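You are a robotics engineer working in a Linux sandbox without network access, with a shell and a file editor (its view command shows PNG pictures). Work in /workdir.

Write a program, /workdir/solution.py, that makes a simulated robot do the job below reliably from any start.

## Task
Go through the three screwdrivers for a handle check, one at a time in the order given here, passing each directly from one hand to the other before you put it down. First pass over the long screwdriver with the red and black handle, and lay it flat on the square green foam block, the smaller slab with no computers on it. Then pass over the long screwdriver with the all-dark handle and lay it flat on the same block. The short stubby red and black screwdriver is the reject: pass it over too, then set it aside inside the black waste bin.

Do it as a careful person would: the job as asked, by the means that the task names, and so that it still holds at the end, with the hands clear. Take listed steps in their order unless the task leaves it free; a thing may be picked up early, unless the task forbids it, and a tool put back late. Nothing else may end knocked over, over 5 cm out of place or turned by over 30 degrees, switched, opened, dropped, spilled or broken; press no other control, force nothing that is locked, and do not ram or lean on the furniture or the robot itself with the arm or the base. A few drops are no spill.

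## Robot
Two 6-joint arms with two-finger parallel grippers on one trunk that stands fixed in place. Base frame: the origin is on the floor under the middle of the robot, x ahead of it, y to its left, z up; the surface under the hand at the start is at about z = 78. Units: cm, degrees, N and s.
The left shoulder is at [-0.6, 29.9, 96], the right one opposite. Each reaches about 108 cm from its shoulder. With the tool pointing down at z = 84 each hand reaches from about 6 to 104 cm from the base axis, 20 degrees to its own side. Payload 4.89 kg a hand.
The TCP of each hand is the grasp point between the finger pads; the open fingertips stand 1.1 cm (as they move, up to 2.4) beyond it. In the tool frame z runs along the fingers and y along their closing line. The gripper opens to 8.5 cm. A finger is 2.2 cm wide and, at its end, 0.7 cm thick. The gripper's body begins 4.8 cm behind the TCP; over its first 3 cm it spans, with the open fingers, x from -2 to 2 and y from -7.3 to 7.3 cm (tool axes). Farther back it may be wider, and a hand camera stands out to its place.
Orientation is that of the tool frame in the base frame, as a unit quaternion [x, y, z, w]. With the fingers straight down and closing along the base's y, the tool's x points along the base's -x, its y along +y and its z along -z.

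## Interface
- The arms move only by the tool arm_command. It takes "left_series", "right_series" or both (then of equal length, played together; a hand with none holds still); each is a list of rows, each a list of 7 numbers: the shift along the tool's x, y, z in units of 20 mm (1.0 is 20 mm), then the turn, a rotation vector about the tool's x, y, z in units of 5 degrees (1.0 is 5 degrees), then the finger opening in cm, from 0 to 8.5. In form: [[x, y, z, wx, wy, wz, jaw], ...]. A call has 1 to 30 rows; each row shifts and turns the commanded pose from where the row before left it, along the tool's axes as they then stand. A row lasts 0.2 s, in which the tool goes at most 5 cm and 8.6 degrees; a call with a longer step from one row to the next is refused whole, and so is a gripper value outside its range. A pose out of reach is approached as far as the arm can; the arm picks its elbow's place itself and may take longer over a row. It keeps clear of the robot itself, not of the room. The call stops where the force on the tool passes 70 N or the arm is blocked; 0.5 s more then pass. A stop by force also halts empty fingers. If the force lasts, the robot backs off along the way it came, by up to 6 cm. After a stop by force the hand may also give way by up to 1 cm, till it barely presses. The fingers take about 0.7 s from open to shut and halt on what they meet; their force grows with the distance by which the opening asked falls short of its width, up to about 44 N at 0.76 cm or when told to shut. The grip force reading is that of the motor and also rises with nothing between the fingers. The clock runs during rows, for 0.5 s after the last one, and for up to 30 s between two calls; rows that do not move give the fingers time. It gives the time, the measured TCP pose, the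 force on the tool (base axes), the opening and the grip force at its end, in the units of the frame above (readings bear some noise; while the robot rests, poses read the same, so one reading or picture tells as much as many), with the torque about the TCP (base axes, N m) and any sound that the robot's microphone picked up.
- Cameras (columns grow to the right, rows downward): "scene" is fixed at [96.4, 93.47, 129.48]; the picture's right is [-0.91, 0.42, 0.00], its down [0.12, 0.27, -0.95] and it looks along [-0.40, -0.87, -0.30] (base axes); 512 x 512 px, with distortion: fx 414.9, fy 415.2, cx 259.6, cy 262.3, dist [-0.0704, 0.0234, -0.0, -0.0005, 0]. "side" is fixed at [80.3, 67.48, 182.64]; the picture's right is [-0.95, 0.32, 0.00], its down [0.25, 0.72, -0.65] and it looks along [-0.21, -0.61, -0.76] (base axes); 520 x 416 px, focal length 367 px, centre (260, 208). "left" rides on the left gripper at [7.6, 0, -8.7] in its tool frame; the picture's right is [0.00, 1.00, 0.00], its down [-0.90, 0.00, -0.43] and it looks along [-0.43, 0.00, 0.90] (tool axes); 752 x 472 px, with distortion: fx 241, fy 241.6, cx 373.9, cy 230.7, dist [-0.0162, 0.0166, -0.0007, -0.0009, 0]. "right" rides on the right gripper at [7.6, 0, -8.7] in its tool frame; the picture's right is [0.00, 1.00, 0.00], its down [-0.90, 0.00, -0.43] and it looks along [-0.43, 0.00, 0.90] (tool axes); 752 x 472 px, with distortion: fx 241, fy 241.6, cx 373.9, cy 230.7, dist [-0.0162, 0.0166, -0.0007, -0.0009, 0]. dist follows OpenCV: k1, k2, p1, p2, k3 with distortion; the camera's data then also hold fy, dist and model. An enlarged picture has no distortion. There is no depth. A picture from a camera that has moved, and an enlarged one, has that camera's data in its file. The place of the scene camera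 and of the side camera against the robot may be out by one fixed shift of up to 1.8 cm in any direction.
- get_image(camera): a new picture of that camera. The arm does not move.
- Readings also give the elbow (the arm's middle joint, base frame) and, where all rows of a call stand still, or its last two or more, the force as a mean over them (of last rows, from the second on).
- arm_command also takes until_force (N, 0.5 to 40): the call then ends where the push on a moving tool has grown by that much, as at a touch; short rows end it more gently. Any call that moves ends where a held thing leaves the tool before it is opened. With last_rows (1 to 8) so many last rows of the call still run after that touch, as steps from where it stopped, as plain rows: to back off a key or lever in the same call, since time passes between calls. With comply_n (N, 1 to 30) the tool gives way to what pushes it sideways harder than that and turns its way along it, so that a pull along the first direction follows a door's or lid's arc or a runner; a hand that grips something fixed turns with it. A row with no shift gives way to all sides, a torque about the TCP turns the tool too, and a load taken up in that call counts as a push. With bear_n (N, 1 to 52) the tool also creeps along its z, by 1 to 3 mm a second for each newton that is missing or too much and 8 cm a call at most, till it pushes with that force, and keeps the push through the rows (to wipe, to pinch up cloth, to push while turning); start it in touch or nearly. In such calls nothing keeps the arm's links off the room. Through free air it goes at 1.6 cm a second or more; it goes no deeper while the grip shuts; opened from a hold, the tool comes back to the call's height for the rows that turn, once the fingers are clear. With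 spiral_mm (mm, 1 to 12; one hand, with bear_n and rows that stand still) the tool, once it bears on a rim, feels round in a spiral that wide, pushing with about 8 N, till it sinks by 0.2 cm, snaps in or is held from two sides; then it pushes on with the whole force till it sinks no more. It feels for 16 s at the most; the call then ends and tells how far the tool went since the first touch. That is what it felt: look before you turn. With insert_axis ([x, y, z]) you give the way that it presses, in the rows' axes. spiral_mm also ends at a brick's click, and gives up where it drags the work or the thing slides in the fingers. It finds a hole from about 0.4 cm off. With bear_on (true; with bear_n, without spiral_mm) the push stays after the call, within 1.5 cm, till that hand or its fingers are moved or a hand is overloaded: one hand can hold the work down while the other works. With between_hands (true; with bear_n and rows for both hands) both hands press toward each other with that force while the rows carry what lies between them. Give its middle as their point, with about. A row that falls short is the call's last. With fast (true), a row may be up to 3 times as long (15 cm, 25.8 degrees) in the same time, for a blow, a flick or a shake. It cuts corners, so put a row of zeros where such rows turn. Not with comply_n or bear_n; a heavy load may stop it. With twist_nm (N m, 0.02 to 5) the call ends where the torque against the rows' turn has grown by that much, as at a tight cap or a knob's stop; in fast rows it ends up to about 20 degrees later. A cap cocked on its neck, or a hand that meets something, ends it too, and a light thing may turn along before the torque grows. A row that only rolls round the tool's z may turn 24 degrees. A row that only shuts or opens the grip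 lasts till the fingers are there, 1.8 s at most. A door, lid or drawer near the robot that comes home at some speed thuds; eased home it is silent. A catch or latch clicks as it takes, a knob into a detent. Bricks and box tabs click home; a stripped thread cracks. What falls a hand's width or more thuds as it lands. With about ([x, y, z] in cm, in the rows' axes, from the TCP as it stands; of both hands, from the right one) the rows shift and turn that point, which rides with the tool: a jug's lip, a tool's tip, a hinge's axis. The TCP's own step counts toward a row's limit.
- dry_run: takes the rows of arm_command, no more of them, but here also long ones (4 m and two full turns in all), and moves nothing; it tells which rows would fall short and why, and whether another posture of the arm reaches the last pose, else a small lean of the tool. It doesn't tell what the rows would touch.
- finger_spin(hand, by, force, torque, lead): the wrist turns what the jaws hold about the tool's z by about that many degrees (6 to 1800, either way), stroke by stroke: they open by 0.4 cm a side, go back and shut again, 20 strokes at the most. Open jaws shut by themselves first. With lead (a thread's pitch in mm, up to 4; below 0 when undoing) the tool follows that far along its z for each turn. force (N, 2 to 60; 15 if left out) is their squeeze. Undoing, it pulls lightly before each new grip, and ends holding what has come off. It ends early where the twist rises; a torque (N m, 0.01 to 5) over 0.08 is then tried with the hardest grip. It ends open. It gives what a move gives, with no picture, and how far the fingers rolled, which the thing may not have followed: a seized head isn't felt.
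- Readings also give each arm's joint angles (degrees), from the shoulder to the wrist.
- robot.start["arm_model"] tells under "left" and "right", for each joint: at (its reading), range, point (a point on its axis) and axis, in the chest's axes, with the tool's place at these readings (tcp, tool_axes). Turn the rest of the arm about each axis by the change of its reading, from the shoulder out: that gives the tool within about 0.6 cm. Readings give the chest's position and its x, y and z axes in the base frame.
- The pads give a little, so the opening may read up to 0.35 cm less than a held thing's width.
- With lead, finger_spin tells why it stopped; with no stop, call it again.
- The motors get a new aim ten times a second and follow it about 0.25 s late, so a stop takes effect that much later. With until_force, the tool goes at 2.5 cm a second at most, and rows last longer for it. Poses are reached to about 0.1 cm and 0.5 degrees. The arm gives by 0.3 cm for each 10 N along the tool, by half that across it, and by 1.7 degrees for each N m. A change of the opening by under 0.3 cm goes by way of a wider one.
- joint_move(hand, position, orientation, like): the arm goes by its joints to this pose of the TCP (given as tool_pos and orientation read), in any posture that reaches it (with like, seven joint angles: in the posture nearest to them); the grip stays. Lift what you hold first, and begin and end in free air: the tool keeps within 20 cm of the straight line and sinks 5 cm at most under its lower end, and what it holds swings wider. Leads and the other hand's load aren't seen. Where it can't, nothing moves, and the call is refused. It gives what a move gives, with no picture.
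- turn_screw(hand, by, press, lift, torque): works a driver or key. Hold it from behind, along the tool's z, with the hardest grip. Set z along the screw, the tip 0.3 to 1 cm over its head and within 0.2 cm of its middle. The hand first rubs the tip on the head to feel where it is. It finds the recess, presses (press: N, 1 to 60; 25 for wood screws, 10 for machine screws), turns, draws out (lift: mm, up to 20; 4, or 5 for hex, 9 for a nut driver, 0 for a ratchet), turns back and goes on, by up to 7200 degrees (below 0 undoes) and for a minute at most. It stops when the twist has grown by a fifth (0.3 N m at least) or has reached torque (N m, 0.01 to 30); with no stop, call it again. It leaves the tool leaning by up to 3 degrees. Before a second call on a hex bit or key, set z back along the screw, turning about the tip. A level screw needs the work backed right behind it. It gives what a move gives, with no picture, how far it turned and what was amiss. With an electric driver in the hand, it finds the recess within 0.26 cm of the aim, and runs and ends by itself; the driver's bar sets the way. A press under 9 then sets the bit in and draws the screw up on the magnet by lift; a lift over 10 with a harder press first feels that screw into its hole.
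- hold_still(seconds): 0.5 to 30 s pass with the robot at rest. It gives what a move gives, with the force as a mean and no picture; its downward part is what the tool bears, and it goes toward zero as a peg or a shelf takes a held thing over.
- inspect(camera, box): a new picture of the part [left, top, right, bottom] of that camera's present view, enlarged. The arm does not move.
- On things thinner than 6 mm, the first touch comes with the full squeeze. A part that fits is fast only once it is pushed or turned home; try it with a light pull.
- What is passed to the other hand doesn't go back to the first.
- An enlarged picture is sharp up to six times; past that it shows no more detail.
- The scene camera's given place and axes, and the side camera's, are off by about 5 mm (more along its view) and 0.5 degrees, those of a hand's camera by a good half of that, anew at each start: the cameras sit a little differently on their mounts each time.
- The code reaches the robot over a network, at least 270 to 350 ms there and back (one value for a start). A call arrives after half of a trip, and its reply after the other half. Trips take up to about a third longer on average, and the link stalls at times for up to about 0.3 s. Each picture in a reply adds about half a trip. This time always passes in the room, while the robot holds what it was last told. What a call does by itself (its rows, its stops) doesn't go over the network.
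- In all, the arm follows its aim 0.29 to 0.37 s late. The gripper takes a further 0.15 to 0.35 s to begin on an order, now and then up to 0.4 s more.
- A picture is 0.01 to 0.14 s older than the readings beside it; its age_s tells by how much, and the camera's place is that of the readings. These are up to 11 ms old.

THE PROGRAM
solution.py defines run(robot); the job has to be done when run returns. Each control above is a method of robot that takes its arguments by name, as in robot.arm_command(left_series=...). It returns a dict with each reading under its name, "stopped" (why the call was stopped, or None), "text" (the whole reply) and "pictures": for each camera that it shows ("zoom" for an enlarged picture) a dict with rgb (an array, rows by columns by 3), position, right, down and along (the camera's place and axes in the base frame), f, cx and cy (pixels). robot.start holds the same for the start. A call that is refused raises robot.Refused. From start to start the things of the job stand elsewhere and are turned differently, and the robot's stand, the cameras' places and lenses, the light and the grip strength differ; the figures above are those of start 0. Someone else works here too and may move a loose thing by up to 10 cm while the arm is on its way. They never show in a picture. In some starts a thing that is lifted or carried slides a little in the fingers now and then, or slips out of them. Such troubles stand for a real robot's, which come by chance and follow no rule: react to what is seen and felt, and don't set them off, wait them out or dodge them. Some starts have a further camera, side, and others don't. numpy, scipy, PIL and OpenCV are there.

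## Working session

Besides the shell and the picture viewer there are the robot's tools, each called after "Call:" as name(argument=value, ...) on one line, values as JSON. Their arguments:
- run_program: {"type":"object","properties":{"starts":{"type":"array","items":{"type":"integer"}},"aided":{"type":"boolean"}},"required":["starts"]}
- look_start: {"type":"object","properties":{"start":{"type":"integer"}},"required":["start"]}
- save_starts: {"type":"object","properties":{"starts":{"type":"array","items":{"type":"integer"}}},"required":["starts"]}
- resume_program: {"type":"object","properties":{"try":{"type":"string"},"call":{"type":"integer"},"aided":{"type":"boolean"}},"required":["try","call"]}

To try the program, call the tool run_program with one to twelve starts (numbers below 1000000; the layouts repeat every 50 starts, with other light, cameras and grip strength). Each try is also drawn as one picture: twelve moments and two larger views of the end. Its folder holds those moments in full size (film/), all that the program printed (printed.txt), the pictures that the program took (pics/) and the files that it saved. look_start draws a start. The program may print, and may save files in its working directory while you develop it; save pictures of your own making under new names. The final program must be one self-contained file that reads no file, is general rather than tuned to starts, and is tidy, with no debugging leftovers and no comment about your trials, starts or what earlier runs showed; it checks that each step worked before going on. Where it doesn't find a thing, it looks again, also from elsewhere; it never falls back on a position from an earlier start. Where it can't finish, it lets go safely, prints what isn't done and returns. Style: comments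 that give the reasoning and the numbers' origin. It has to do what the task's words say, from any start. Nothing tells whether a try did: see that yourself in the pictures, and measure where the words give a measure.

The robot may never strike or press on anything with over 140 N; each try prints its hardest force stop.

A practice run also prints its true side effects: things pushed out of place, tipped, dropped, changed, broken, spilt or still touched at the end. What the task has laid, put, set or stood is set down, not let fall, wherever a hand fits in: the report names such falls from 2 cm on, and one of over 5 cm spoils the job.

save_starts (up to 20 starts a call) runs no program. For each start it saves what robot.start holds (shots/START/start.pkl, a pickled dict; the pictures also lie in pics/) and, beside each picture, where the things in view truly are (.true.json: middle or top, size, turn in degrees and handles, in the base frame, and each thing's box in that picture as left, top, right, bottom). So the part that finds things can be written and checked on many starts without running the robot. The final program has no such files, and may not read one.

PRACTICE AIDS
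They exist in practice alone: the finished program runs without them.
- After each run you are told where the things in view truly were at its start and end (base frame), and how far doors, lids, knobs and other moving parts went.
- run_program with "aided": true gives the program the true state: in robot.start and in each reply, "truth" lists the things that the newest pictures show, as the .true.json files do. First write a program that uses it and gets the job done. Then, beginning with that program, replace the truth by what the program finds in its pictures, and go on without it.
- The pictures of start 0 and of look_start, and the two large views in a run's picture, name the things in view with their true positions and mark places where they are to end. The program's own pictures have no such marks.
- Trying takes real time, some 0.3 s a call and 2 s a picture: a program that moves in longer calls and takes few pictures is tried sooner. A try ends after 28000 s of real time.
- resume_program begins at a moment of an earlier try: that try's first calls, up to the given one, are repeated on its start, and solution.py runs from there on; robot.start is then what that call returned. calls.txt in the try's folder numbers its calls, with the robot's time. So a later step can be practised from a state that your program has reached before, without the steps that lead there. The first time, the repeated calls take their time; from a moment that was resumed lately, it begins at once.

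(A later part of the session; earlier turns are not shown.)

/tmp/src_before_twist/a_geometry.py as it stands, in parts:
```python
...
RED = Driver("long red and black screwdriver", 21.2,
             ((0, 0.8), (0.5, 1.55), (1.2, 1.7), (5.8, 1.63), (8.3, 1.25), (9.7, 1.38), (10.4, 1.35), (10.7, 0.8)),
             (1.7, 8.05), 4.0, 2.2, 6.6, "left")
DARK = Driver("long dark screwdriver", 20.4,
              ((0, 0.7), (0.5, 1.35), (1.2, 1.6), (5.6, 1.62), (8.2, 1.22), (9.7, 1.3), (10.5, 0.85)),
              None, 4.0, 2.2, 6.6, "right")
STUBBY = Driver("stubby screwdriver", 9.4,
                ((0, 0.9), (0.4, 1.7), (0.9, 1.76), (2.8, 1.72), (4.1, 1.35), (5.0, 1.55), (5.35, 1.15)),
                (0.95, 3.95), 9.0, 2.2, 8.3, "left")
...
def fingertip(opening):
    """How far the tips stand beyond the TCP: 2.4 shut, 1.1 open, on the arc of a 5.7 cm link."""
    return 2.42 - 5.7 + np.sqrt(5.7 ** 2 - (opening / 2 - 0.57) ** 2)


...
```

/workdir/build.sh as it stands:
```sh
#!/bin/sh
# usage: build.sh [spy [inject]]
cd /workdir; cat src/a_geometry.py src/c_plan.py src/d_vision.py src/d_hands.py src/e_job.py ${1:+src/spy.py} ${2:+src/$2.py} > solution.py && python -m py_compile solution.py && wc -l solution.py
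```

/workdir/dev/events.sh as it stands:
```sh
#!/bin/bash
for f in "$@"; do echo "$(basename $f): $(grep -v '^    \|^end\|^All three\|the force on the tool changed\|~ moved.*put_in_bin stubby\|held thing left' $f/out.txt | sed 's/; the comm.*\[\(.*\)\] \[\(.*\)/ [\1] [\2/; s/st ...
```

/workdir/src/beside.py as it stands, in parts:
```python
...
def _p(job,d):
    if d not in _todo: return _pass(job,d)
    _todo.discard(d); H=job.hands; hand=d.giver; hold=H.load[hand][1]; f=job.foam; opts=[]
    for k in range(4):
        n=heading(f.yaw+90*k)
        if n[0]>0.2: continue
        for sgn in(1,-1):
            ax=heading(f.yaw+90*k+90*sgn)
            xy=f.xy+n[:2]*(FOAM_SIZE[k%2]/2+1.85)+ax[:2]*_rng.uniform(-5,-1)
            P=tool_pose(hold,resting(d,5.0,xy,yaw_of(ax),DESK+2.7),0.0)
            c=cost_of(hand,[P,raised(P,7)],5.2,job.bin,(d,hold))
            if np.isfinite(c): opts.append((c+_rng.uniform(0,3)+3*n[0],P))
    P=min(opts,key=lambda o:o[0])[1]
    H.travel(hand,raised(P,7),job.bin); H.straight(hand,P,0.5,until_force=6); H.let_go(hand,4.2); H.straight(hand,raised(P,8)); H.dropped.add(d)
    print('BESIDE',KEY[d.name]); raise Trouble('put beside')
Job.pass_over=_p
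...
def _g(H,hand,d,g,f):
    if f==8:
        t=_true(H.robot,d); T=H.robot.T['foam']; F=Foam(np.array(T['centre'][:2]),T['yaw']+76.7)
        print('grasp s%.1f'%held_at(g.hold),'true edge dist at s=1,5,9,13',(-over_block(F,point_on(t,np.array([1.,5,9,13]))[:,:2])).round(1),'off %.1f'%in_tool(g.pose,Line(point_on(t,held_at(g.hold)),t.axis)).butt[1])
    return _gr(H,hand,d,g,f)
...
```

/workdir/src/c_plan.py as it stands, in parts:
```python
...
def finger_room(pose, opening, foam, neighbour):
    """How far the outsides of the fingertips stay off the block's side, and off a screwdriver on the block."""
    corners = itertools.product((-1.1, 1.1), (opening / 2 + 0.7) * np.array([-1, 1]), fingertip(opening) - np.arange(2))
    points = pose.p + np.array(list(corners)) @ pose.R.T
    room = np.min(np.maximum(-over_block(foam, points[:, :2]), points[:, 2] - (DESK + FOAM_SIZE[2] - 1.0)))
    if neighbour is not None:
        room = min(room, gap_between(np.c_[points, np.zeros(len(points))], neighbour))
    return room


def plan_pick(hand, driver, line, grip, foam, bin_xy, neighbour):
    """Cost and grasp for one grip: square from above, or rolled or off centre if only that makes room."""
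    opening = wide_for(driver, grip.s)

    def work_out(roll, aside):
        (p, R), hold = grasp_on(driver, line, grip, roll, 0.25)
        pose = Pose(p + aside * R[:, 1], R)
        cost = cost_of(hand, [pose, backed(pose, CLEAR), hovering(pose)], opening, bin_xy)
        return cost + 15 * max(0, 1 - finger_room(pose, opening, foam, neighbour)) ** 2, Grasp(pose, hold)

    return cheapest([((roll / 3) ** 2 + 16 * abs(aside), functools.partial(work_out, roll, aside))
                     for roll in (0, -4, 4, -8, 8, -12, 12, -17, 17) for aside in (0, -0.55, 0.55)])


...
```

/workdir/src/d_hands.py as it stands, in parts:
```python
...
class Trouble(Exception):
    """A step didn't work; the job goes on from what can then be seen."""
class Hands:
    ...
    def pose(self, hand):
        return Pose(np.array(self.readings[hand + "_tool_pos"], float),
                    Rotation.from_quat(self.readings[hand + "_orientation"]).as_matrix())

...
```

Call:
run_program(starts=[112,113,114,115,116,117,118,133], aided=true)

```text
start 112: the program ran to its end; ended at 496 s after 183 calls; force stops 0; side effects: none; picture: runs/017_start112/film.png
truly, at the start (base frame, cm): flat screwdriver middle [61.5, 39.4, 79.5], turned -22.0 degrees; foam block middle [84.4, 2.4, 79.2], turned -116.0 degrees; cross screwdriver middle [65.7, -36.8, 79.5], turned 124.0 degrees; stubby screwdriver middle [56.4, -20.7, 79.6], turned -178.0 degrees; waste bin middle [87.0, -25.0, 91.5], turned 90.0 degrees
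truly, at the end (base frame, cm): flat screwdriver middle [81.8, 0.7, 81.7], turned 138.0 degrees; foam block middle [84.7, 2.1, 79.2], turned -117.0 degrees; cross screwdriver middle [85.5, 5.1, 81.8], turned 145.0 degrees; stubby screwdriver middle [81.8, -26.9, 81.5], turned -142.0 degrees; waste bin middle [87.0, -25.0, 91.5], turned 90.0 degrees; network cable middle [55.3, 19.6, 78.3]
truly, parts that move: yellow cable a-end plug latch turns from 0 (shut) to 4 (open) degrees: -0 at the start, -0 to -0 on the way, -0 at the end; node 1 cooling fan turns from 0 (shut) to 360 (open) degrees: -0 at the start, -0 to -0 on the way, -0 at the end; yellow cable b-end plug latch turns from 0 (shut) to 4 (open) degrees: -0 at the start, -0 to -0 on the way, -0 at the end; charge level button slides from 0 (shut) to 1 (open) mm: -0 at the start, -0 to -0 on the way, -0 at the end

start 113: the program ran to its end; ended at 474 s after 175 calls; force stops 0; side effects: none; picture: runs/017_start113/film.png
truly, at the start (base frame, cm): flat screwdriver middle [55.0, 34.1, 79.5], turned 15.0 degrees; foam block middle [76.8, -8.7, 79.2], turned -5.0 degrees; cross screwdriver middle [52.8, -32.3, 79.5], turned -46.0 degrees; stubby screwdriver middle [45.1, -20.1, 79.6], turned 177.0 degrees; waste bin middle [78.8, -43.7, 91.5], turned -119.0 degrees
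truly, at the end (base frame, cm): flat screwdriver middle [72.3, -8.7, 81.7], turned -112.0 degrees; foam block middle [76.8, -8.7, 79.2], turned -5.0 degrees; cross screwdriver middle [78.7, -10.6, 81.7], turned -112.0 degrees; stubby screwdriver middle [73.7, -45.0, 81.1], turned -152.0 degrees; waste bin middle [78.8, -43.7, 91.5], turned -119.0 degrees
truly, parts that move: yellow cable a-end plug latch turns from 0 (shut) to 4 (open) degrees: -0 at the start, -0 to -0 on the way, -0 at the end; charge level button slides from 0 (shut) to 1 (open) mm: -0 at the start, -0 to -0 on the way, -0 at the end; yellow cable b-end plug latch turns from 0 (shut) to 4 (open) degrees: -0 at the start, -0 to -0 on the way, -0 at the end

start 114: the program ran to its end; ended at 640 s after 236 calls; force stops 0; side effects: none; picture: runs/017_start114/film.png
truly, at the start (base frame, cm): flat screwdriver middle [68.0, 17.9, 79.5], turned 101.0 degrees; foam block middle [83.8, -7.9, 79.2], turned -172.0 degrees; cross screwdriver middle [61.6, -34.2, 79.5], turned -94.0 degrees; stubby screwdriver middle [55.5, -19.2, 79.6], turned -179.0 degrees; waste bin middle [84.2, -38.8, 91.5], turned 126.0 degrees
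truly, at the end (base frame, cm): flat screwdriver middle [86.2, -11.3, 81.7], turned 2.0 degrees; foam block middle [85.2, -7.8, 79.2], turned -171.0 degrees; cross screwdriver middle [86.0, -4.5, 81.8], turned 0.0 degrees; stubby screwdriver middle [78.7, -40.1, 81.7], turned -151.0 degrees; waste bin middle [84.2, -38.8, 91.5], turned 126.0 degrees
truly, parts that move: yellow cable b-end plug latch turns from 0 (shut) to 4 (open) degrees: -0 at the start, -0 to -0 on the way, -0 at the end; node 1 power button slides from 0 (shut) to 1 (open) mm: -0 at the start, -0 to -0 on the way, -0 at the end; charge level button slides from 0 (shut) to 1 (open) mm: -0 at the start, -0 to -0 on the way, -0 at the end; yellow cable a-end plug latch turns from 0 (shut) to 4 (open) degrees: -0 at the start, -0 to -0 on the way, -0 at the end; monitor power button slides from 0 (shut) to 2 (open) mm: -0 at the start, -0 to -0 on the way, -0 at the end

start 115: the program ran to its end; ended at 531 s after 194 calls; force stops 0; side effects: none; picture: runs/017_start115/film.png
truly, at the start (base frame, cm): flat screwdriver middle [55.7, 36.1, 79.5], turned 86.0 degrees; foam block middle [74.4, -0.5, 79.2], turned 18.0 degrees; cross screwdriver middle [45.2, -41.4, 79.5], turned -154.0 degrees; stubby screwdriver middle [45.6, -15.9, 79.6], turned 24.0 degrees; waste bin middle [70.9, -37.6, 91.5], turned -4.0 degrees
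truly, at the end (base frame, cm): flat screwdriver middle [69.9, 0.4, 81.8], turned 99.0 degrees; foam block middle [74.1, -0.2, 79.2], turned 17.0 degrees; cross screwdriver middle [76.3, -0.9, 81.7], turned -88.0 degrees; stubby screwdriver middle [65.7, -39.6, 81.6], turned -144.0 degrees; waste bin middle [70.9, -37.6, 91.5], turned -4.0 degrees; network cable middle [45.3, 14.6, 78.3]
truly, parts that move: yellow cable b-end plug latch turns from 0 (shut) to 4 (open) degrees: -0 at the start, -0 to -0 on the way, -0 at the end; yellow cable a-end plug latch turns from 0 (shut) to 4 (open) degrees: -0 at the start, -0 to -0 on the way, -0 at the end; charge level button slides from 0 (shut) to 1 (open) mm: -0 at the start, -0 to -0 on the way, -0 at the end; node 1 cooling fan turns from 0 (shut) to 360 (open) degrees: -0 at the start, -0 to -0 on the way, -0 at the end; node 1 power button slides from 0 (shut) to 1 (open) mm: -0 at the start, -0 to -0 on the way, -0 at the end

start 116: the program ran to its end; ended at 531 s after 193 calls; force stops 0; side effects: none; picture: runs/017_start116/film.png
truly, at the start (base frame, cm): flat screwdriver middle [57.6, 38.7, 79.5], turned 20.0 degrees; foam block middle [83.5, -9.6, 79.2], turned -167.0 degrees; cross screwdriver middle [53.4, -35.6, 79.5], turned 23.0 degrees; stubby screwdriver middle [50.4, -20.3, 79.6], turned -110.0 degrees; waste bin middle [79.1, -37.7, 91.5], turned -88.0 degrees
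truly, at the end (base frame, cm): flat screwdriver middle [79.9, -9.8, 82.0], turned 102.0 degrees; foam block middle [84.0, -9.6, 79.2], turned -164.0 degrees; cross screwdriver middle [87.9, -8.6, 81.7], turned 87.0 degrees; stubby screwdriver middle [73.7, -38.1, 81.6], turned -158.0 degrees; waste bin middle [79.1, -37.7, 91.5], turned -88.0 degrees; network cable middle [50.3, 14.6, 78.3]
truly, parts that move: yellow cable a-end plug latch turns from 0 (shut) to 4 (open) degrees: -0 at the start, -0 to -0 on the way, -0 at the end; charge level button slides from 0 (shut) to 1 (open) mm: -0 at the start, -0 to -0 on the way, -0 at the end; yellow cable b-end plug latch turns from 0 (shut) to 4 (open) degrees: -0 at the start, -0 to -0 on the way, -0 at the end; node 1 cooling fan turns from 0 (shut) to 360 (open) degrees: -0 at the start, -0 to -0 on the way, -0 at the end; monitor power button slides from 0 (shut) to 2 (open) mm: -0 at the start, -0 to -0 on the way, -0 at the end

start 117: the program ran to its end; ended at 609 s after 229 calls; force stops 0; side effects: none; picture: runs/017_start117/film.png
truly, at the start (base frame, cm): flat screwdriver middle [55.6, 39.3, 79.5], turned -173.0 degrees; foam block middle [69.9, 3.8, 79.2], turned -91.0 degrees; cross screwdriver middle [58.2, -30.0, 79.5], turned -134.0 degrees; stubby screwdriver middle [51.0, -15.3, 79.6], turned -90.0 degrees; waste bin middle [83.7, -31.7, 91.5], turned -77.0 degrees
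truly, at the end (base frame, cm): flat screwdriver middle [70.4, 0.2, 81.7], turned -11.0 degrees; foam block middle [70.1, 3.9, 79.2], turned -92.0 degrees; cross screwdriver middle [70.0, 8.0, 81.7], turned 155.0 degrees; stubby screwdriver middle [78.5, -33.2, 81.5], turned -148.0 degrees; waste bin middle [83.7, -31.7, 91.5], turned -77.0 degrees; network cable middle [50.3, 14.6, 78.3]
truly, parts that move: node 1 cooling fan turns from 0 (shut) to 360 (open) degrees: -0 at the start, -0 to -0 on the way, -0 at the end; yellow cable b-end plug latch turns from 0 (shut) to 4 (open) degrees: -0 at the start, -0 to -0 on the way, -0 at the end; yellow cable a-end plug latch turns from 0 (shut) to 4 (open) degrees: -0 at the start, -0 to -0 on the way, -0 at the end; node 1 power button slides from 0 (shut) to 1 (open) mm: -0 at the start, -0 to -0 on the way, -0 at the end

start 118: the program ran to its end; ended at 475 s after 177 calls; force stops 0; side effects: none; picture: runs/017_start118/film.png
truly, at the start (base frame, cm): flat screwdriver middle [58.5, 37.4, 79.5], turned 29.0 degrees; foam block middle [77.5, -0.3, 79.2], turned -133.0 degrees; cross screwdriver middle [56.8, -44.2, 79.5], turned -23.0 degrees; stubby screwdriver middle [46.2, -23.1, 79.6], turned 63.0 degrees; waste bin middle [84.3, -40.7, 91.5], turned 175.0 degrees
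truly, at the end (base frame, cm): flat screwdriver middle [79.5, 2.5, 81.8], turned 127.0 degrees; foam block middle [77.7, 0.4, 79.2], turned -126.0 degrees; cross screwdriver middle [75.8, -3.8, 81.7], turned -54.0 degrees; stubby screwdriver middle [79.0, -42.6, 81.6], turned -144.0 degrees; waste bin middle [84.3, -40.7, 91.5], turned 175.0 degrees; network cable middle [50.3, 14.6, 78.3]
truly, parts that move: yellow cable a-end plug latch turns from 0 (shut) to 4 (open) degrees: -0 at the start, -0 to -0 on the way, -0 at the end; yellow cable b-end plug latch turns from 0 (shut) to 4 (open) degrees: -0 at the start, -0 to -0 on the way, -0 at the end; charge level button slides from 0 (shut) to 1 (open) mm: -0 at the start, -0 to -0 on the way, -0 at the end; monitor power button slides from 0 (shut) to 2 (open) mm: -0 at the start, -0 to -0 on the way, -0 at the end

start 133: the program ran to its end; ended at 559 s after 215 calls; force stops 0; side effects: none; picture: runs/017_start133/film.png
truly, at the start (base frame, cm): flat screwdriver middle [63.3, 29.7, 79.5], turned -87.0 degrees; foam block middle [74.6, -0.8, 79.2], turned -15.0 degrees; cross screwdriver middle [59.9, -36.2, 79.5], turned -88.0 degrees; stubby screwdriver middle [48.5, -24.3, 79.6], turned 156.0 degrees; waste bin middle [75.7, -29.3, 91.5], turned -92.0 degrees
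truly, at the end (base frame, cm): flat screwdriver middle [67.3, 5.9, 79.5], turned 62.0 degrees; foam block middle [74.9, -0.9, 79.2], turned -15.0 degrees; cross screwdriver middle [59.9, -36.2, 79.5], turned -88.0 degrees; stubby screwdriver middle [48.5, -24.3, 79.6], turned 156.0 degrees; waste bin middle [75.7, -29.3, 91.5], turned -92.0 degrees; network cable middle [50.3, 14.6, 78.3]
truly, parts that move: node 1 cooling fan turns from 0 (shut) to 360 (open) degrees: -0 at the start, -0 to -0 on the way, -0 at the end; yellow cable b-end plug latch turns from 0 (shut) to 4 (open) degrees: -0 at the start, -0 to -0 on the way, -0 at the end; yellow cable a-end plug latch turns from 0 (shut) to 4 (open) degrees: -0 at the start, -0 to -0 on the way, -0 at the end
```

```bash
cd /workdir; dev/events.sh runs/017_start* | sed 's/true edge dist at s=1,5,9,13//g; s/put beside//g; s/grasp s2.[0-9]  \[[0-9][0-9]\.[^|]*|//g'; sed -n 1,60p runs/017_start133/out.txt | cut -c1-170
```

```text
017_start112:  ~19 flat [72.8, 6.8, 79.5] -127.0 22|BESIDE flat|RED: |hole 8.0 tilt 22|grasp s2.2  [3.7 3.5 3.4 3.2] off 0.4| ~84 cross [78.8, 11.2, 81.2] 48.0 19|BESIDE cross|DARK: |hole -24.0 tilt 19|grasp s2.2  [1.9 1.8 1.7 1.6] off -0.4|
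017_start113:  ~19 flat [65.8, -9.4, 79.5] -111.0 22|BESIDE flat|RED: |hole 8.0 tilt 22|grasp s12.8  [2.4 2.6 2.8 2.9] off -0.0| ~82 cross [66.1, -9.8, 79.5] -108.0 22|BESIDE cross|DARK: |hole 8.0 tilt 22|grasp s12.6  [2.6 2.5 2.5 2.5] off -0.4|
017_start114: grasp s2.1  [ 8.1 10.1 13.9 17.8] off 0.1| ~19 flat [74.3, -9.7, 79.5] -96.0 22|BESIDE flat|RED: |hole 14.0 tilt 22|grasp s12.7  [1.7 1.8 1.8 1.9] off -0.5| ~73 cross [71.1, -31.5, 79.6] -91.0 42|doubt 74 pick cross|DARK: it isn't where it was seen|grasp s2.1  [ 6.8 10.8 14.7 18.7] off -0.2| ~95 cross [73.9, -8.9, 79.6] -100.0 43|BESIDE cross|DARK: |hole -48.0 tilt 43|grasp s12.6  [2.1 2.5 2.8 3.1] off -0.6|DARK: the right hand met something|hole -46.0 tilt 43|grasp s7.0  [2.7 3.1 3.4 3.7] off 0.1|DARK: the right hand met something|hole -48.0 tilt 43|grasp s2.2  [2.9 3.3 3.7 4.1] off 0.4|DARK: the right hand met something|hole -46.0 tilt 43|grasp s7.0  [2.9 3.3 3.7 4.1] off -0.3|
017_start115:  ~19 flat [64.2, 3.4, 79.5] 95.0 0|BESIDE flat|RED: |hole -8.0 tilt 0|grasp s12.8  [2.4 2.5 2.5 2.5] off 0.0|RED: the left hand met something|hole -8.0 tilt 0|grasp s2.0  [2.4 2.5 2.5 2.5] off -0.0|grasp s6.7  [26.7 28.2 29.6 31.1] off 0.0| ~99 cross [64.4, -0.4, 79.5] 94.0 22|BESIDE cross|DARK: |hole 14.0 tilt 22|grasp s12.6  [2.3 2.2 2.2 2.1] off 0.4|
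017_start116:  ~18 flat [74.0, -11.3, 79.5] -90.0 22|BESIDE flat|RED: |hole 20.0 tilt 22|grasp s2.0  [2.2 2.2 2.1 2.1] off -0.3| ~37 foam [83.4, -9.6, 80.8] -165.0 16| ~38 foam [83.9, -9.6, 79.2] -166.0 0| ~74 cross [57.6, -44.6, 79.6] 16.0 8|doubt 75 pick cross|DARK: it isn't where it was seen| ~98 cross [74.3, -11.3, 79.5] -91.0 22|BESIDE cross|DARK: |hole 12.0 tilt 22|grasp s2.0  [2.1 2.2 2.3 2.5] off -0.1|
017_start117:  ~18 flat [58.6, 5.6, 79.5] -108.0 22|BESIDE flat|RED: |hole 12.0 tilt 22|grasp s2.0  [2.1 2.3 2.5 2.7] off 0.3|RED: the left hand met something|hole 8.0 tilt 22|doubt 50 pick flat|grasp s12.8  [2.2 2.3 2.5 2.7] off 0.2|RED: the left hand met something|hole 12.0 tilt 22|doubt 69 pick flat|grasp s6.8  [2.2 2.3 2.5 2.7] off 0.3|grasp s6.8  [19.8 23.4 27.  30.6] off 0.2| ~118 cross [59.2, 6.7, 79.5] -110.0 22|BESIDE cross|DARK: |hole 6.0 tilt 22|grasp s6.9  [1.8 1.9 1.9 2. ] off 0.2|DARK: the right hand didn't get hold of it|hole 8.0 tilt 22|grasp s2.0  [2.5 2.2 2.  1.8] off 0.2|
017_start118:  ~18 flat [71.7, -7.7, 79.5] -56.0 0|BESIDE flat|RED: |hole -6.0 tilt 0|grasp s2.0  [1.6 1.6 1.6 1.6] off -0.1| ~82 cross [71.2, -6.8, 79.5] -49.0 22|BESIDE cross|DARK: |hole 16.0 tilt 22|grasp s12.5  [2.2 2.2 2.2 2.2] off -0.3|
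017_start133: RED: slip left hand|hole 12.0 tilt 22|RED: slip left hand|hole -8.0 tilt 0| ~57 flat [67.3, 5.9, 79.5] 62.0 0|BESIDE flat|RED: |hole -10.0 tilt 0|grasp s12.7  [2.3 2.4 2.4 2.4] off -0.2|RED: the left hand met something|hole -4.0 tilt 0|grasp s2.1  [2.4 2.4 2.5 2.5] off -0.6|RED: the left hand met something|hole -6.0 tilt 0|grasp s6.8  [2.4 2.4 2.4 2.4] off 0.5|RED: the left hand met something|hole -10.0 tilt 0|grasp s12.7  [2.4 2.4 2.4 2.4] off -0.2|RED: the left hand met something|hole -2.0 tilt 0|grasp s2.1  [2.4 2.4 2.4 2.4] off -0.6|RED: the left hand met something|hole -6.0 tilt 0|grasp s6.8  [2.5 2.5 2.5 2.5] off 0.5|RED: the left hand met something|hole -12.0 tilt 0|grasp s12.8  [2.5 2.5 2.5 2.5] off -0.2|RED: the left hand met something|hole -6.0 tilt 0|grasp s2.1  [2.5 2.5 2.5 2.5] off -0.6|RED: the left hand met something|hole -8.0 tilt 0|grasp s6.8  [2.5 2.5 2.5 2.5] off 0.5|RED: the left hand met something|Not done: RED, DARK, STUBBY.|
    bin 4 [ 1.09 -0.72]
    foam 4 find flat/survey [ 0.31 -0.01] 0.1
    cand 5 flat e1.12 0.89 0.73 sh 0.6 0.12 [-0.5  0.6 -0.   0.3  0. ]
    fit 9 pick flat/seen_again m0.86 c0.94 [-0.   0.1 -0.   0.1  0. ]
grasp s2.1 true edge dist at s=1,5,9,13 [22.  20.  17.9 15.8] off -0.1
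    took 15 left 3.36 s 2.1 axis [-0.85  0.    0.53]
   ! 16 38.6 pick flat stopped in row 8 (left hand): the held thing left the tool; the comman 0.0 8.53 [62.73, 39.39, 89.3] [46.02, -43.81, 120.05]
long red and black screwdriver: it slipped out of the left hand
    bin 22 [ 1.03 -0.67]
    foam 22 find flat/survey [ 0.29 -0.01] 0.0
    cand 23 flat e1.11 0.89 0.72 sh 0.6 0.13 [-0.5  0.6  0.1  0.9 -0.3]
    fit 27 pick flat/seen_again m0.86 c0.94 [ 0.1  0.1  0.1 -0.  -0.3]
hole 12.0 tilt 22
grasp s2.1 true edge dist at s=1,5,9,13 [22.4 20.4 18.3 16.2] off -0.1
    took 34 left 3.35 s 2.1 axis [-0.85  0.    0.53]
   ! 35 83.4 pick flat stopped in row 8 (left hand): the held thing left the tool; the comman 0.0 8.53 [62.63, 39.56, 90.25] [45.85, -43.91, 120.07]
long red and black screwdriver: it slipped out of the left hand
    bin 41 [ 1.07 -0.7 ]
    foam 41 find flat/survey [ 0.31 -0.  ] -0.0
    cand 42 flat e1.11 0.89 0.73 sh 0.6 0.09 [-0.5  0.6 -0.  -0.5  0. ]
    fit 46 pick flat/seen_again m0.86 c0.95 [ 0.1  0.1 -0.1 -0.5  0. ]
hole -8.0 tilt 0
grasp s2.1 true edge dist at s=1,5,9,13 [22. 20. 18. 16.] off -0.1
    took 53 left 3.37 s 2.1 axis [-0.85  0.    0.53]
   ~ moved 57 pass_over flat flat [67.9, 5.9, 82.1] 63.0 -> [67.3, 5.9, 79.5] 62.0 0
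    letgo 57 left [63.76 -2.08 83.4 ]
BESIDE flat
long red and black screwdriver: put beside
    bin 64 [ 1.1  -0.69]
    foam 64 find flat/survey [0.35 0.05] 0.3
    cand 65 flat e1.11 0.88 0.73 sh 0.6 0.12 [ 0.  -0.7  0.  -0.5  0. ]
    fit 69 pick flat/seen_again m0.80 c0.90 [-0.6 -0.1  0.1 -0.2  0. ]
hole -10.0 tilt 0
grasp s12.7 true edge dist at s=1,5,9,13 [2.3 2.4 2.4 2.4] off -0.2
   ! 75 189.0 pick flat stopped in row 11 (left hand): the force on the tool changed by as muc 2.35 8.53 [68.18, 7.12, 82.14] [46.07, -44.14, 119.96]
long red and black screwdriver: the left hand met something
    bin 81 [ 1.08 -0.7 ]
    foam 81 find flat/survey [0.3  0.02] 0.2
    cand 82 flat e1.11 0.88 0.73 sh 0.6 0.12 [ 0.  -0.6  0.  -0.5  0. ]
    fit 86 pick flat/seen_again m0.73 c0.89 [ 0.2  0.1 -0.  -0.1  0. ]
hole -4.0 tilt 0
grasp s2.1 true edge dist at s=1,5,9,13 [2.4 2.4 2.5 2.5] off -0.6
   ! 92 234.5 pick flat stopped in row 9 (left hand): the force on the tool changed by as much 5.24 8.53 [62.22, -2.3, 82.55] [46.05, -44.0, 119.98]
long red and black screwdriver: the left hand met something
    bin 98 [ 1.04 -0.67]
    foam 98 find flat/survey [ 0.32 -0.02] 0.3
    cand 99 flat e1.11 0.88 0.73 sh 0.6 0.12 [ 0.  -0.6  0.  -0.4  0. ]
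    fit 103 pick flat/seen_again m0.81 c0.90 [-0.5 -0.   0.  -0.5  0. ]
hole -6.0 tilt 0
grasp s6.8 true edge dist at s=1,5,9,13 [2.4 2.4 2.4 2.4] off 0.5
   ! 109 277.6 pick flat stopped in row 9 (left hand): the force on the tool changed by as much 5.04 8.53 [65.53, 3.5, 82.6] [45.82, -44.0, 120.04]
long red and black screwdriver: the left hand met something
    bin 115 [ 1.05 -0.71]
    foam 115 find flat/survey [ 0.32 -0.  ] 0.1
    cand 116 flat e1.11 0.88 0.73 sh 0.6 0.12 [ 0.  -0.7  0.  -0.5  0. ]
    fit 120 pick flat/seen_again m0.79 c0.88 [-0.6 -0.1  0.1 -0.4  0. ]
hole -10.0 tilt 0
grasp s12.7 true edge dist at s=1,5,9,13 [2.4 2.4 2.4 2.4] off -0.2
   ! 126 323.8 pick flat stopped in row 10 (left hand): the force on the tool changed by as muc 2.44 8.53 [68.04, 7.16, 82.09] [45.96, -43.9, 119.94]
long red and black screwdriver: the left hand met something
```

```bash
cd /workdir; python - <<'EOF'
def sub(path, old, new):
    s=open(path).read(); assert s.count(old)==1,(path,old,s.count(old)); open(path,'w').write(s.replace(old,new))
P='src/c_plan.py'
sub(P,'''    """How far the outsides of the fingertips stay off the block's side, and off a screwdriver on the block."""
    corners = itertools.product((-1.1, 1.1), (opening / 2 + 0.7) * np.array([-1, 1]), fingertip(opening) - np.arange(2))
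    points = pose.p + np.array(list(corners)) @ pose.R.T
''','''    """How far the outsides of the fingers stay off the block's side, and off a screwdriver on the block."""
    outside = opening / 2 + 1.3          # a finger is this thick, level with the block's top
    corners = itertools.product((-1.1, 1.1), (-outside, outside), fingertip(opening) - np.arange(2))
    points = pose.p + np.array(list(corners)) @ pose.R.T
''')
sub(P,"16 * abs(aside)","6 * abs(aside)")
EOF
cat > src/setdown.py <<'EOF'

# dev only: make steps fail so that the screwdriver has to be set down
_rng=np.random.default_rng(int(time.time()*1000)%2**31)
_fail={('pass_over',(RED,DARK,STUBBY)[_rng.integers(3)]):3,('lay',(RED,DARK)[_rng.integers(2)]):3,('put_in_bin',STUBBY):3 if _rng.random()<0.6 else 99}
def _w(name):
    f=getattr(Job,name)
    def g(job,*a):
        k=(name,a[0] if a else STUBBY)
        if _fail.get(k,0)>0: _fail[k]-=1; raise Trouble('fake '+name)
        return f(job,*a)
    setattr(Job,name,g)
for _n in('pass_over','lay','put_in_bin'): _w(_n)
EOF
./build.sh spy setdown
```

```text
1623 solution.py
```

Call:
run_program(starts=[119,120,121,122,123,124], aided=true)

```text
start 119: the program ran to its end; ended at 996 s after 348 calls; force stops 0; side effects: stubby screwdriver on the floor; picture: runs/018_start119/film.png
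truly, at the start (base frame, cm): flat screwdriver middle [57.9, 41.7, 79.5], turned 161.0 degrees; foam block middle [67.4, 18.8, 79.2], turned 89.0 degrees; cross screwdriver middle [55.4, -27.6, 79.5], turned 152.0 degrees; stubby screwdriver middle [48.2, -7.2, 79.6], turned 15.0 degrees; waste bin middle [79.7, -22.1, 91.5], turned 179.0 degrees
truly, at the end (base frame, cm): flat screwdriver middle [66.0, 22.0, 82.0], turned 165.0 degrees; foam block middle [67.4, 18.8, 79.2], turned 89.0 degrees; cross screwdriver middle [65.0, 14.8, 82.0], turned 169.0 degrees; stubby screwdriver middle [60.7, -81.5, 1.6], turned -25.0 degrees; waste bin middle [79.7, -22.1, 91.5], turned 179.0 degrees; network cable middle [50.3, 19.6, 78.3]
truly, parts that move: node 1 cooling fan turns from 0 (shut) to 360 (open) degrees: -0 at the start, -0 to -0 on the way, -0 at the end; yellow cable b-end plug latch turns from 0 (shut) to 4 (open) degrees: -0 at the start, -0 to -0 on the way, -0 at the end; yellow cable a-end plug latch turns from 0 (shut) to 4 (open) degrees: -0 at the start, -0 to -0 on the way, -0 at the end; node 1 power button slides from 0 (shut) to 1 (open) mm: -0 at the start, -0 to -0 on the way, -0 at the end

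start 120: the program ran to its end; ended at 719 s after 240 calls; force stops 0; side effects: none; picture: runs/018_start120/film.png
truly, at the start (base frame, cm): flat screwdriver middle [58.7, 36.5, 79.5], turned -81.0 degrees; foam block middle [79.5, 2.2, 79.2], turned -1.0 degrees; cross screwdriver middle [60.0, -34.0, 79.5], turned -76.0 degrees; stubby screwdriver middle [48.9, -9.8, 79.6], turned 79.0 degrees; waste bin middle [82.4, -36.8, 91.5], turned 63.0 degrees
truly, at the end (base frame, cm): flat screwdriver middle [79.1, 5.6, 82.0], turned 168.0 degrees; foam block middle [79.5, 2.3, 79.2], turned -1.0 degrees; cross screwdriver middle [79.4, -1.1, 82.0], turned -12.0 degrees; stubby screwdriver middle [78.7, -37.3, 79.3], turned 30.0 degrees; waste bin middle [82.4, -36.8, 91.5], turned 63.0 degrees; network cable middle [50.3, 14.6, 78.3]
truly, parts that move: grey cable a-end plug latch turns from 0 (shut) to 4 (open) degrees: -0 at the start, -0 to -0 on the way, -0 at the end; power strip switch turns from -11 (shut) to 11 (open) degrees: -11 at the start, -11 to -11 on the way, -11 at the end; yellow cable a-end plug latch turns from 0 (shut) to 4 (open) degrees: -0 at the start, -0 to -0 on the way, -0 at the end; yellow cable b-end plug latch turns from 0 (shut) to 4 (open) degrees: -0 at the start, -0 to -0 on the way, -0 at the end; charge level button slides from 0 (shut) to 1 (open) mm: -0 at the start, -0 to -0 on the way, -0 at the end; node 1 power button slides from 0 (shut) to 1 (open) mm: -0 at the start, -0 to -0 on the way, -0 at the end; monitor power button slides from 0 (shut) to 2 (open) mm: -0 at the start, -0 to -0 on the way, -0 at the end

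start 121: the program ran to its end; ended at 670 s after 221 calls; force stops 0; side effects: none; picture: runs/018_start121/film.png
truly, at the start (base frame, cm): flat screwdriver middle [54.3, 44.3, 79.5], turned -153.0 degrees; foam block middle [71.4, 5.4, 79.2], turned -12.0 degrees; cross screwdriver middle [57.1, -36.5, 79.5], turned 40.0 degrees; stubby screwdriver middle [47.9, -13.9, 79.6], turned 113.0 degrees; waste bin middle [82.3, -22.6, 91.5], turned -101.0 degrees
truly, at the end (base frame, cm): flat screwdriver middle [67.4, 5.6, 82.0], turned -118.0 degrees; foam block middle [71.4, 5.4, 79.2], turned -12.0 degrees; cross screwdriver middle [75.1, 5.4, 82.0], turned 66.0 degrees; stubby screwdriver middle [47.6, -14.0, 79.3], turned 112.0 degrees; waste bin middle [82.3, -22.6, 91.5], turned -101.0 degrees; network cable middle [50.3, 19.6, 78.3]
truly, parts that move: power strip switch turns from -11 (shut) to 11 (open) degrees: -11 at the start, -11 to -11 on the way, -11 at the end; node 1 cooling fan turns from 0 (shut) to 360 (open) degrees: -0 at the start, -0 to -0 on the way, -0 at the end; yellow cable a-end plug latch turns from 0 (shut) to 4 (open) degrees: -0 at the start, -0 to -0 on the way, -0 at the end; yellow cable b-end plug latch turns from 0 (shut) to 4 (open) degrees: -0 at the start, -0 to -0 on the way, -0 at the end; charge level button slides from 0 (shut) to 1 (open) mm: -0 at the start, -0 to -0 on the way, -0 at the end; monitor power button slides from 0 (shut) to 2 (open) mm: -0 at the start, -0 to -0 on the way, -0 at the end

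start 122: the program ran to its end; ended at 682 s after 230 calls; force stops 0; side effects: none; picture: runs/018_start122/film.png
truly, at the start (base frame, cm): flat screwdriver middle [55.1, 34.4, 79.5], turned 157.0 degrees; foam block middle [69.7, 3.4, 79.2], turned -63.0 degrees; cross screwdriver middle [54.5, -41.3, 79.5], turned -98.0 degrees; stubby screwdriver middle [48.8, -17.9, 79.6], turned 20.0 degrees; waste bin middle [77.3, -29.9, 91.5], turned 169.0 degrees
truly, at the end (base frame, cm): flat screwdriver middle [67.3, 6.7, 82.0], turned -168.0 degrees; foam block middle [69.7, 3.3, 79.2], turned -63.0 degrees; cross screwdriver middle [70.3, -0.4, 82.0], turned 7.0 degrees; stubby screwdriver middle [73.9, -29.8, 79.3], turned 33.0 degrees; waste bin middle [77.3, -29.9, 91.5], turned 168.0 degrees; network cable middle [50.3, 14.6, 78.3]
truly, parts that move: yellow cable a-end plug latch turns from 0 (shut) to 4 (open) degrees: -0 at the start, -0 to -0 on the way, -0 at the end; node 1 cooling fan turns from 0 (shut) to 360 (open) degrees: -0 at the start, -0 to -0 on the way, -0 at the end; node 1 power button slides from 0 (shut) to 1 (open) mm: -0 at the start, -0 to -0 on the way, -0 at the end; charge level button slides from 0 (shut) to 1 (open) mm: -0 at the start, -0 to -0 on the way, -0 at the end; yellow cable b-end plug latch turns from 0 (shut) to 4 (open) degrees: -0 at the start, -0 to -0 on the way, -0 at the end

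start 123: the program ran to its end; ended at 866 s after 277 calls; force stops 0; side effects: none; picture: runs/018_start123/film.png
truly, at the start (base frame, cm): flat screwdriver middle [51.2, 32.3, 79.5], turned 14.0 degrees; foam block middle [65.0, -2.1, 79.2], turned 58.0 degrees; cross screwdriver middle [53.0, -37.0, 79.5], turned 90.0 degrees; stubby screwdriver middle [46.9, -26.8, 79.6], turned -75.0 degrees; waste bin middle [71.2, -44.7, 91.5], turned 82.0 degrees
truly, at the end (base frame, cm): flat screwdriver middle [66.0, 1.3, 82.0], turned 134.0 degrees; foam block middle [65.0, -2.2, 79.2], turned 58.0 degrees; cross screwdriver middle [61.2, -3.8, 82.0], turned 136.0 degrees; stubby screwdriver middle [45.2, -28.2, 79.3], turned -101.0 degrees; waste bin middle [71.2, -44.7, 91.5], turned 82.0 degrees
truly, parts that move: yellow cable a-end plug latch turns from 0 (shut) to 4 (open) degrees: -0 at the start, -0 to -0 on the way, -0 at the end; node 1 power button slides from 0 (shut) to 1 (open) mm: -0 at the start, -0 to -0 on the way, -0 at the end; yellow cable b-end plug latch turns from 0 (shut) to 4 (open) degrees: -0 at the start, -0 to -0 on the way, -0 at the end; charge level button slides from 0 (shut) to 1 (open) mm: -0 at the start, -0 to -0 on the way, -0 at the end

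start 124: the program ran to its end; ended at 1082 s after 388 calls; force stops 0; side effects: stubby screwdriver on the floor; picture: runs/018_start124/film.png
truly, at the start (base frame, cm): flat screwdriver middle [59.4, 45.1, 79.5], turned -2.0 degrees; foam block middle [86.0, -2.4, 79.2], turned -6.0 degrees; cross screwdriver middle [62.5, -41.0, 79.5], turned -107.0 degrees; stubby screwdriver middle [54.1, -13.8, 79.6], turned 43.0 degrees; waste bin middle [84.6, -28.2, 91.5], turned -86.0 degrees
truly, at the end (base frame, cm): flat screwdriver middle [88.0, 0.5, 82.0], turned -18.0 degrees; foam block middle [86.0, -2.4, 79.2], turned -6.0 degrees; cross screwdriver middle [85.3, -6.1, 81.7], turned -22.0 degrees; stubby screwdriver middle [69.2, -14.7, 1.6], turned -28.0 degrees; waste bin middle [84.6, -28.2, 91.5], turned -86.0 degrees; network cable middle [50.3, 14.6, 78.3]
truly, parts that move: grey cable a-end plug latch turns from 0 (shut) to 4 (open) degrees: -0 at the start, -0 to -0 on the way, -0 at the end; grey cable b-end plug latch turns from 0 (shut) to 4 (open) degrees: -0 at the start, -0 to -0 on the way, -0 at the end; yellow cable b-end plug latch turns from 0 (shut) to 4 (open) degrees: -0 at the start, -0 to -0 on the way, -0 at the end; yellow cable a-end plug latch turns from 0 (shut) to 4 (open) degrees: -0 at the start, -0 to -0 on the way, -0 at the end; monitor power button slides from 0 (shut) to 2 (open) mm: -0 at the start, -0 to -0 on the way, -0 at the end; charge level button slides from 0 (shut) to 1 (open) mm: -0 at the start, -0 to -0 on the way, -0 at the end
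```

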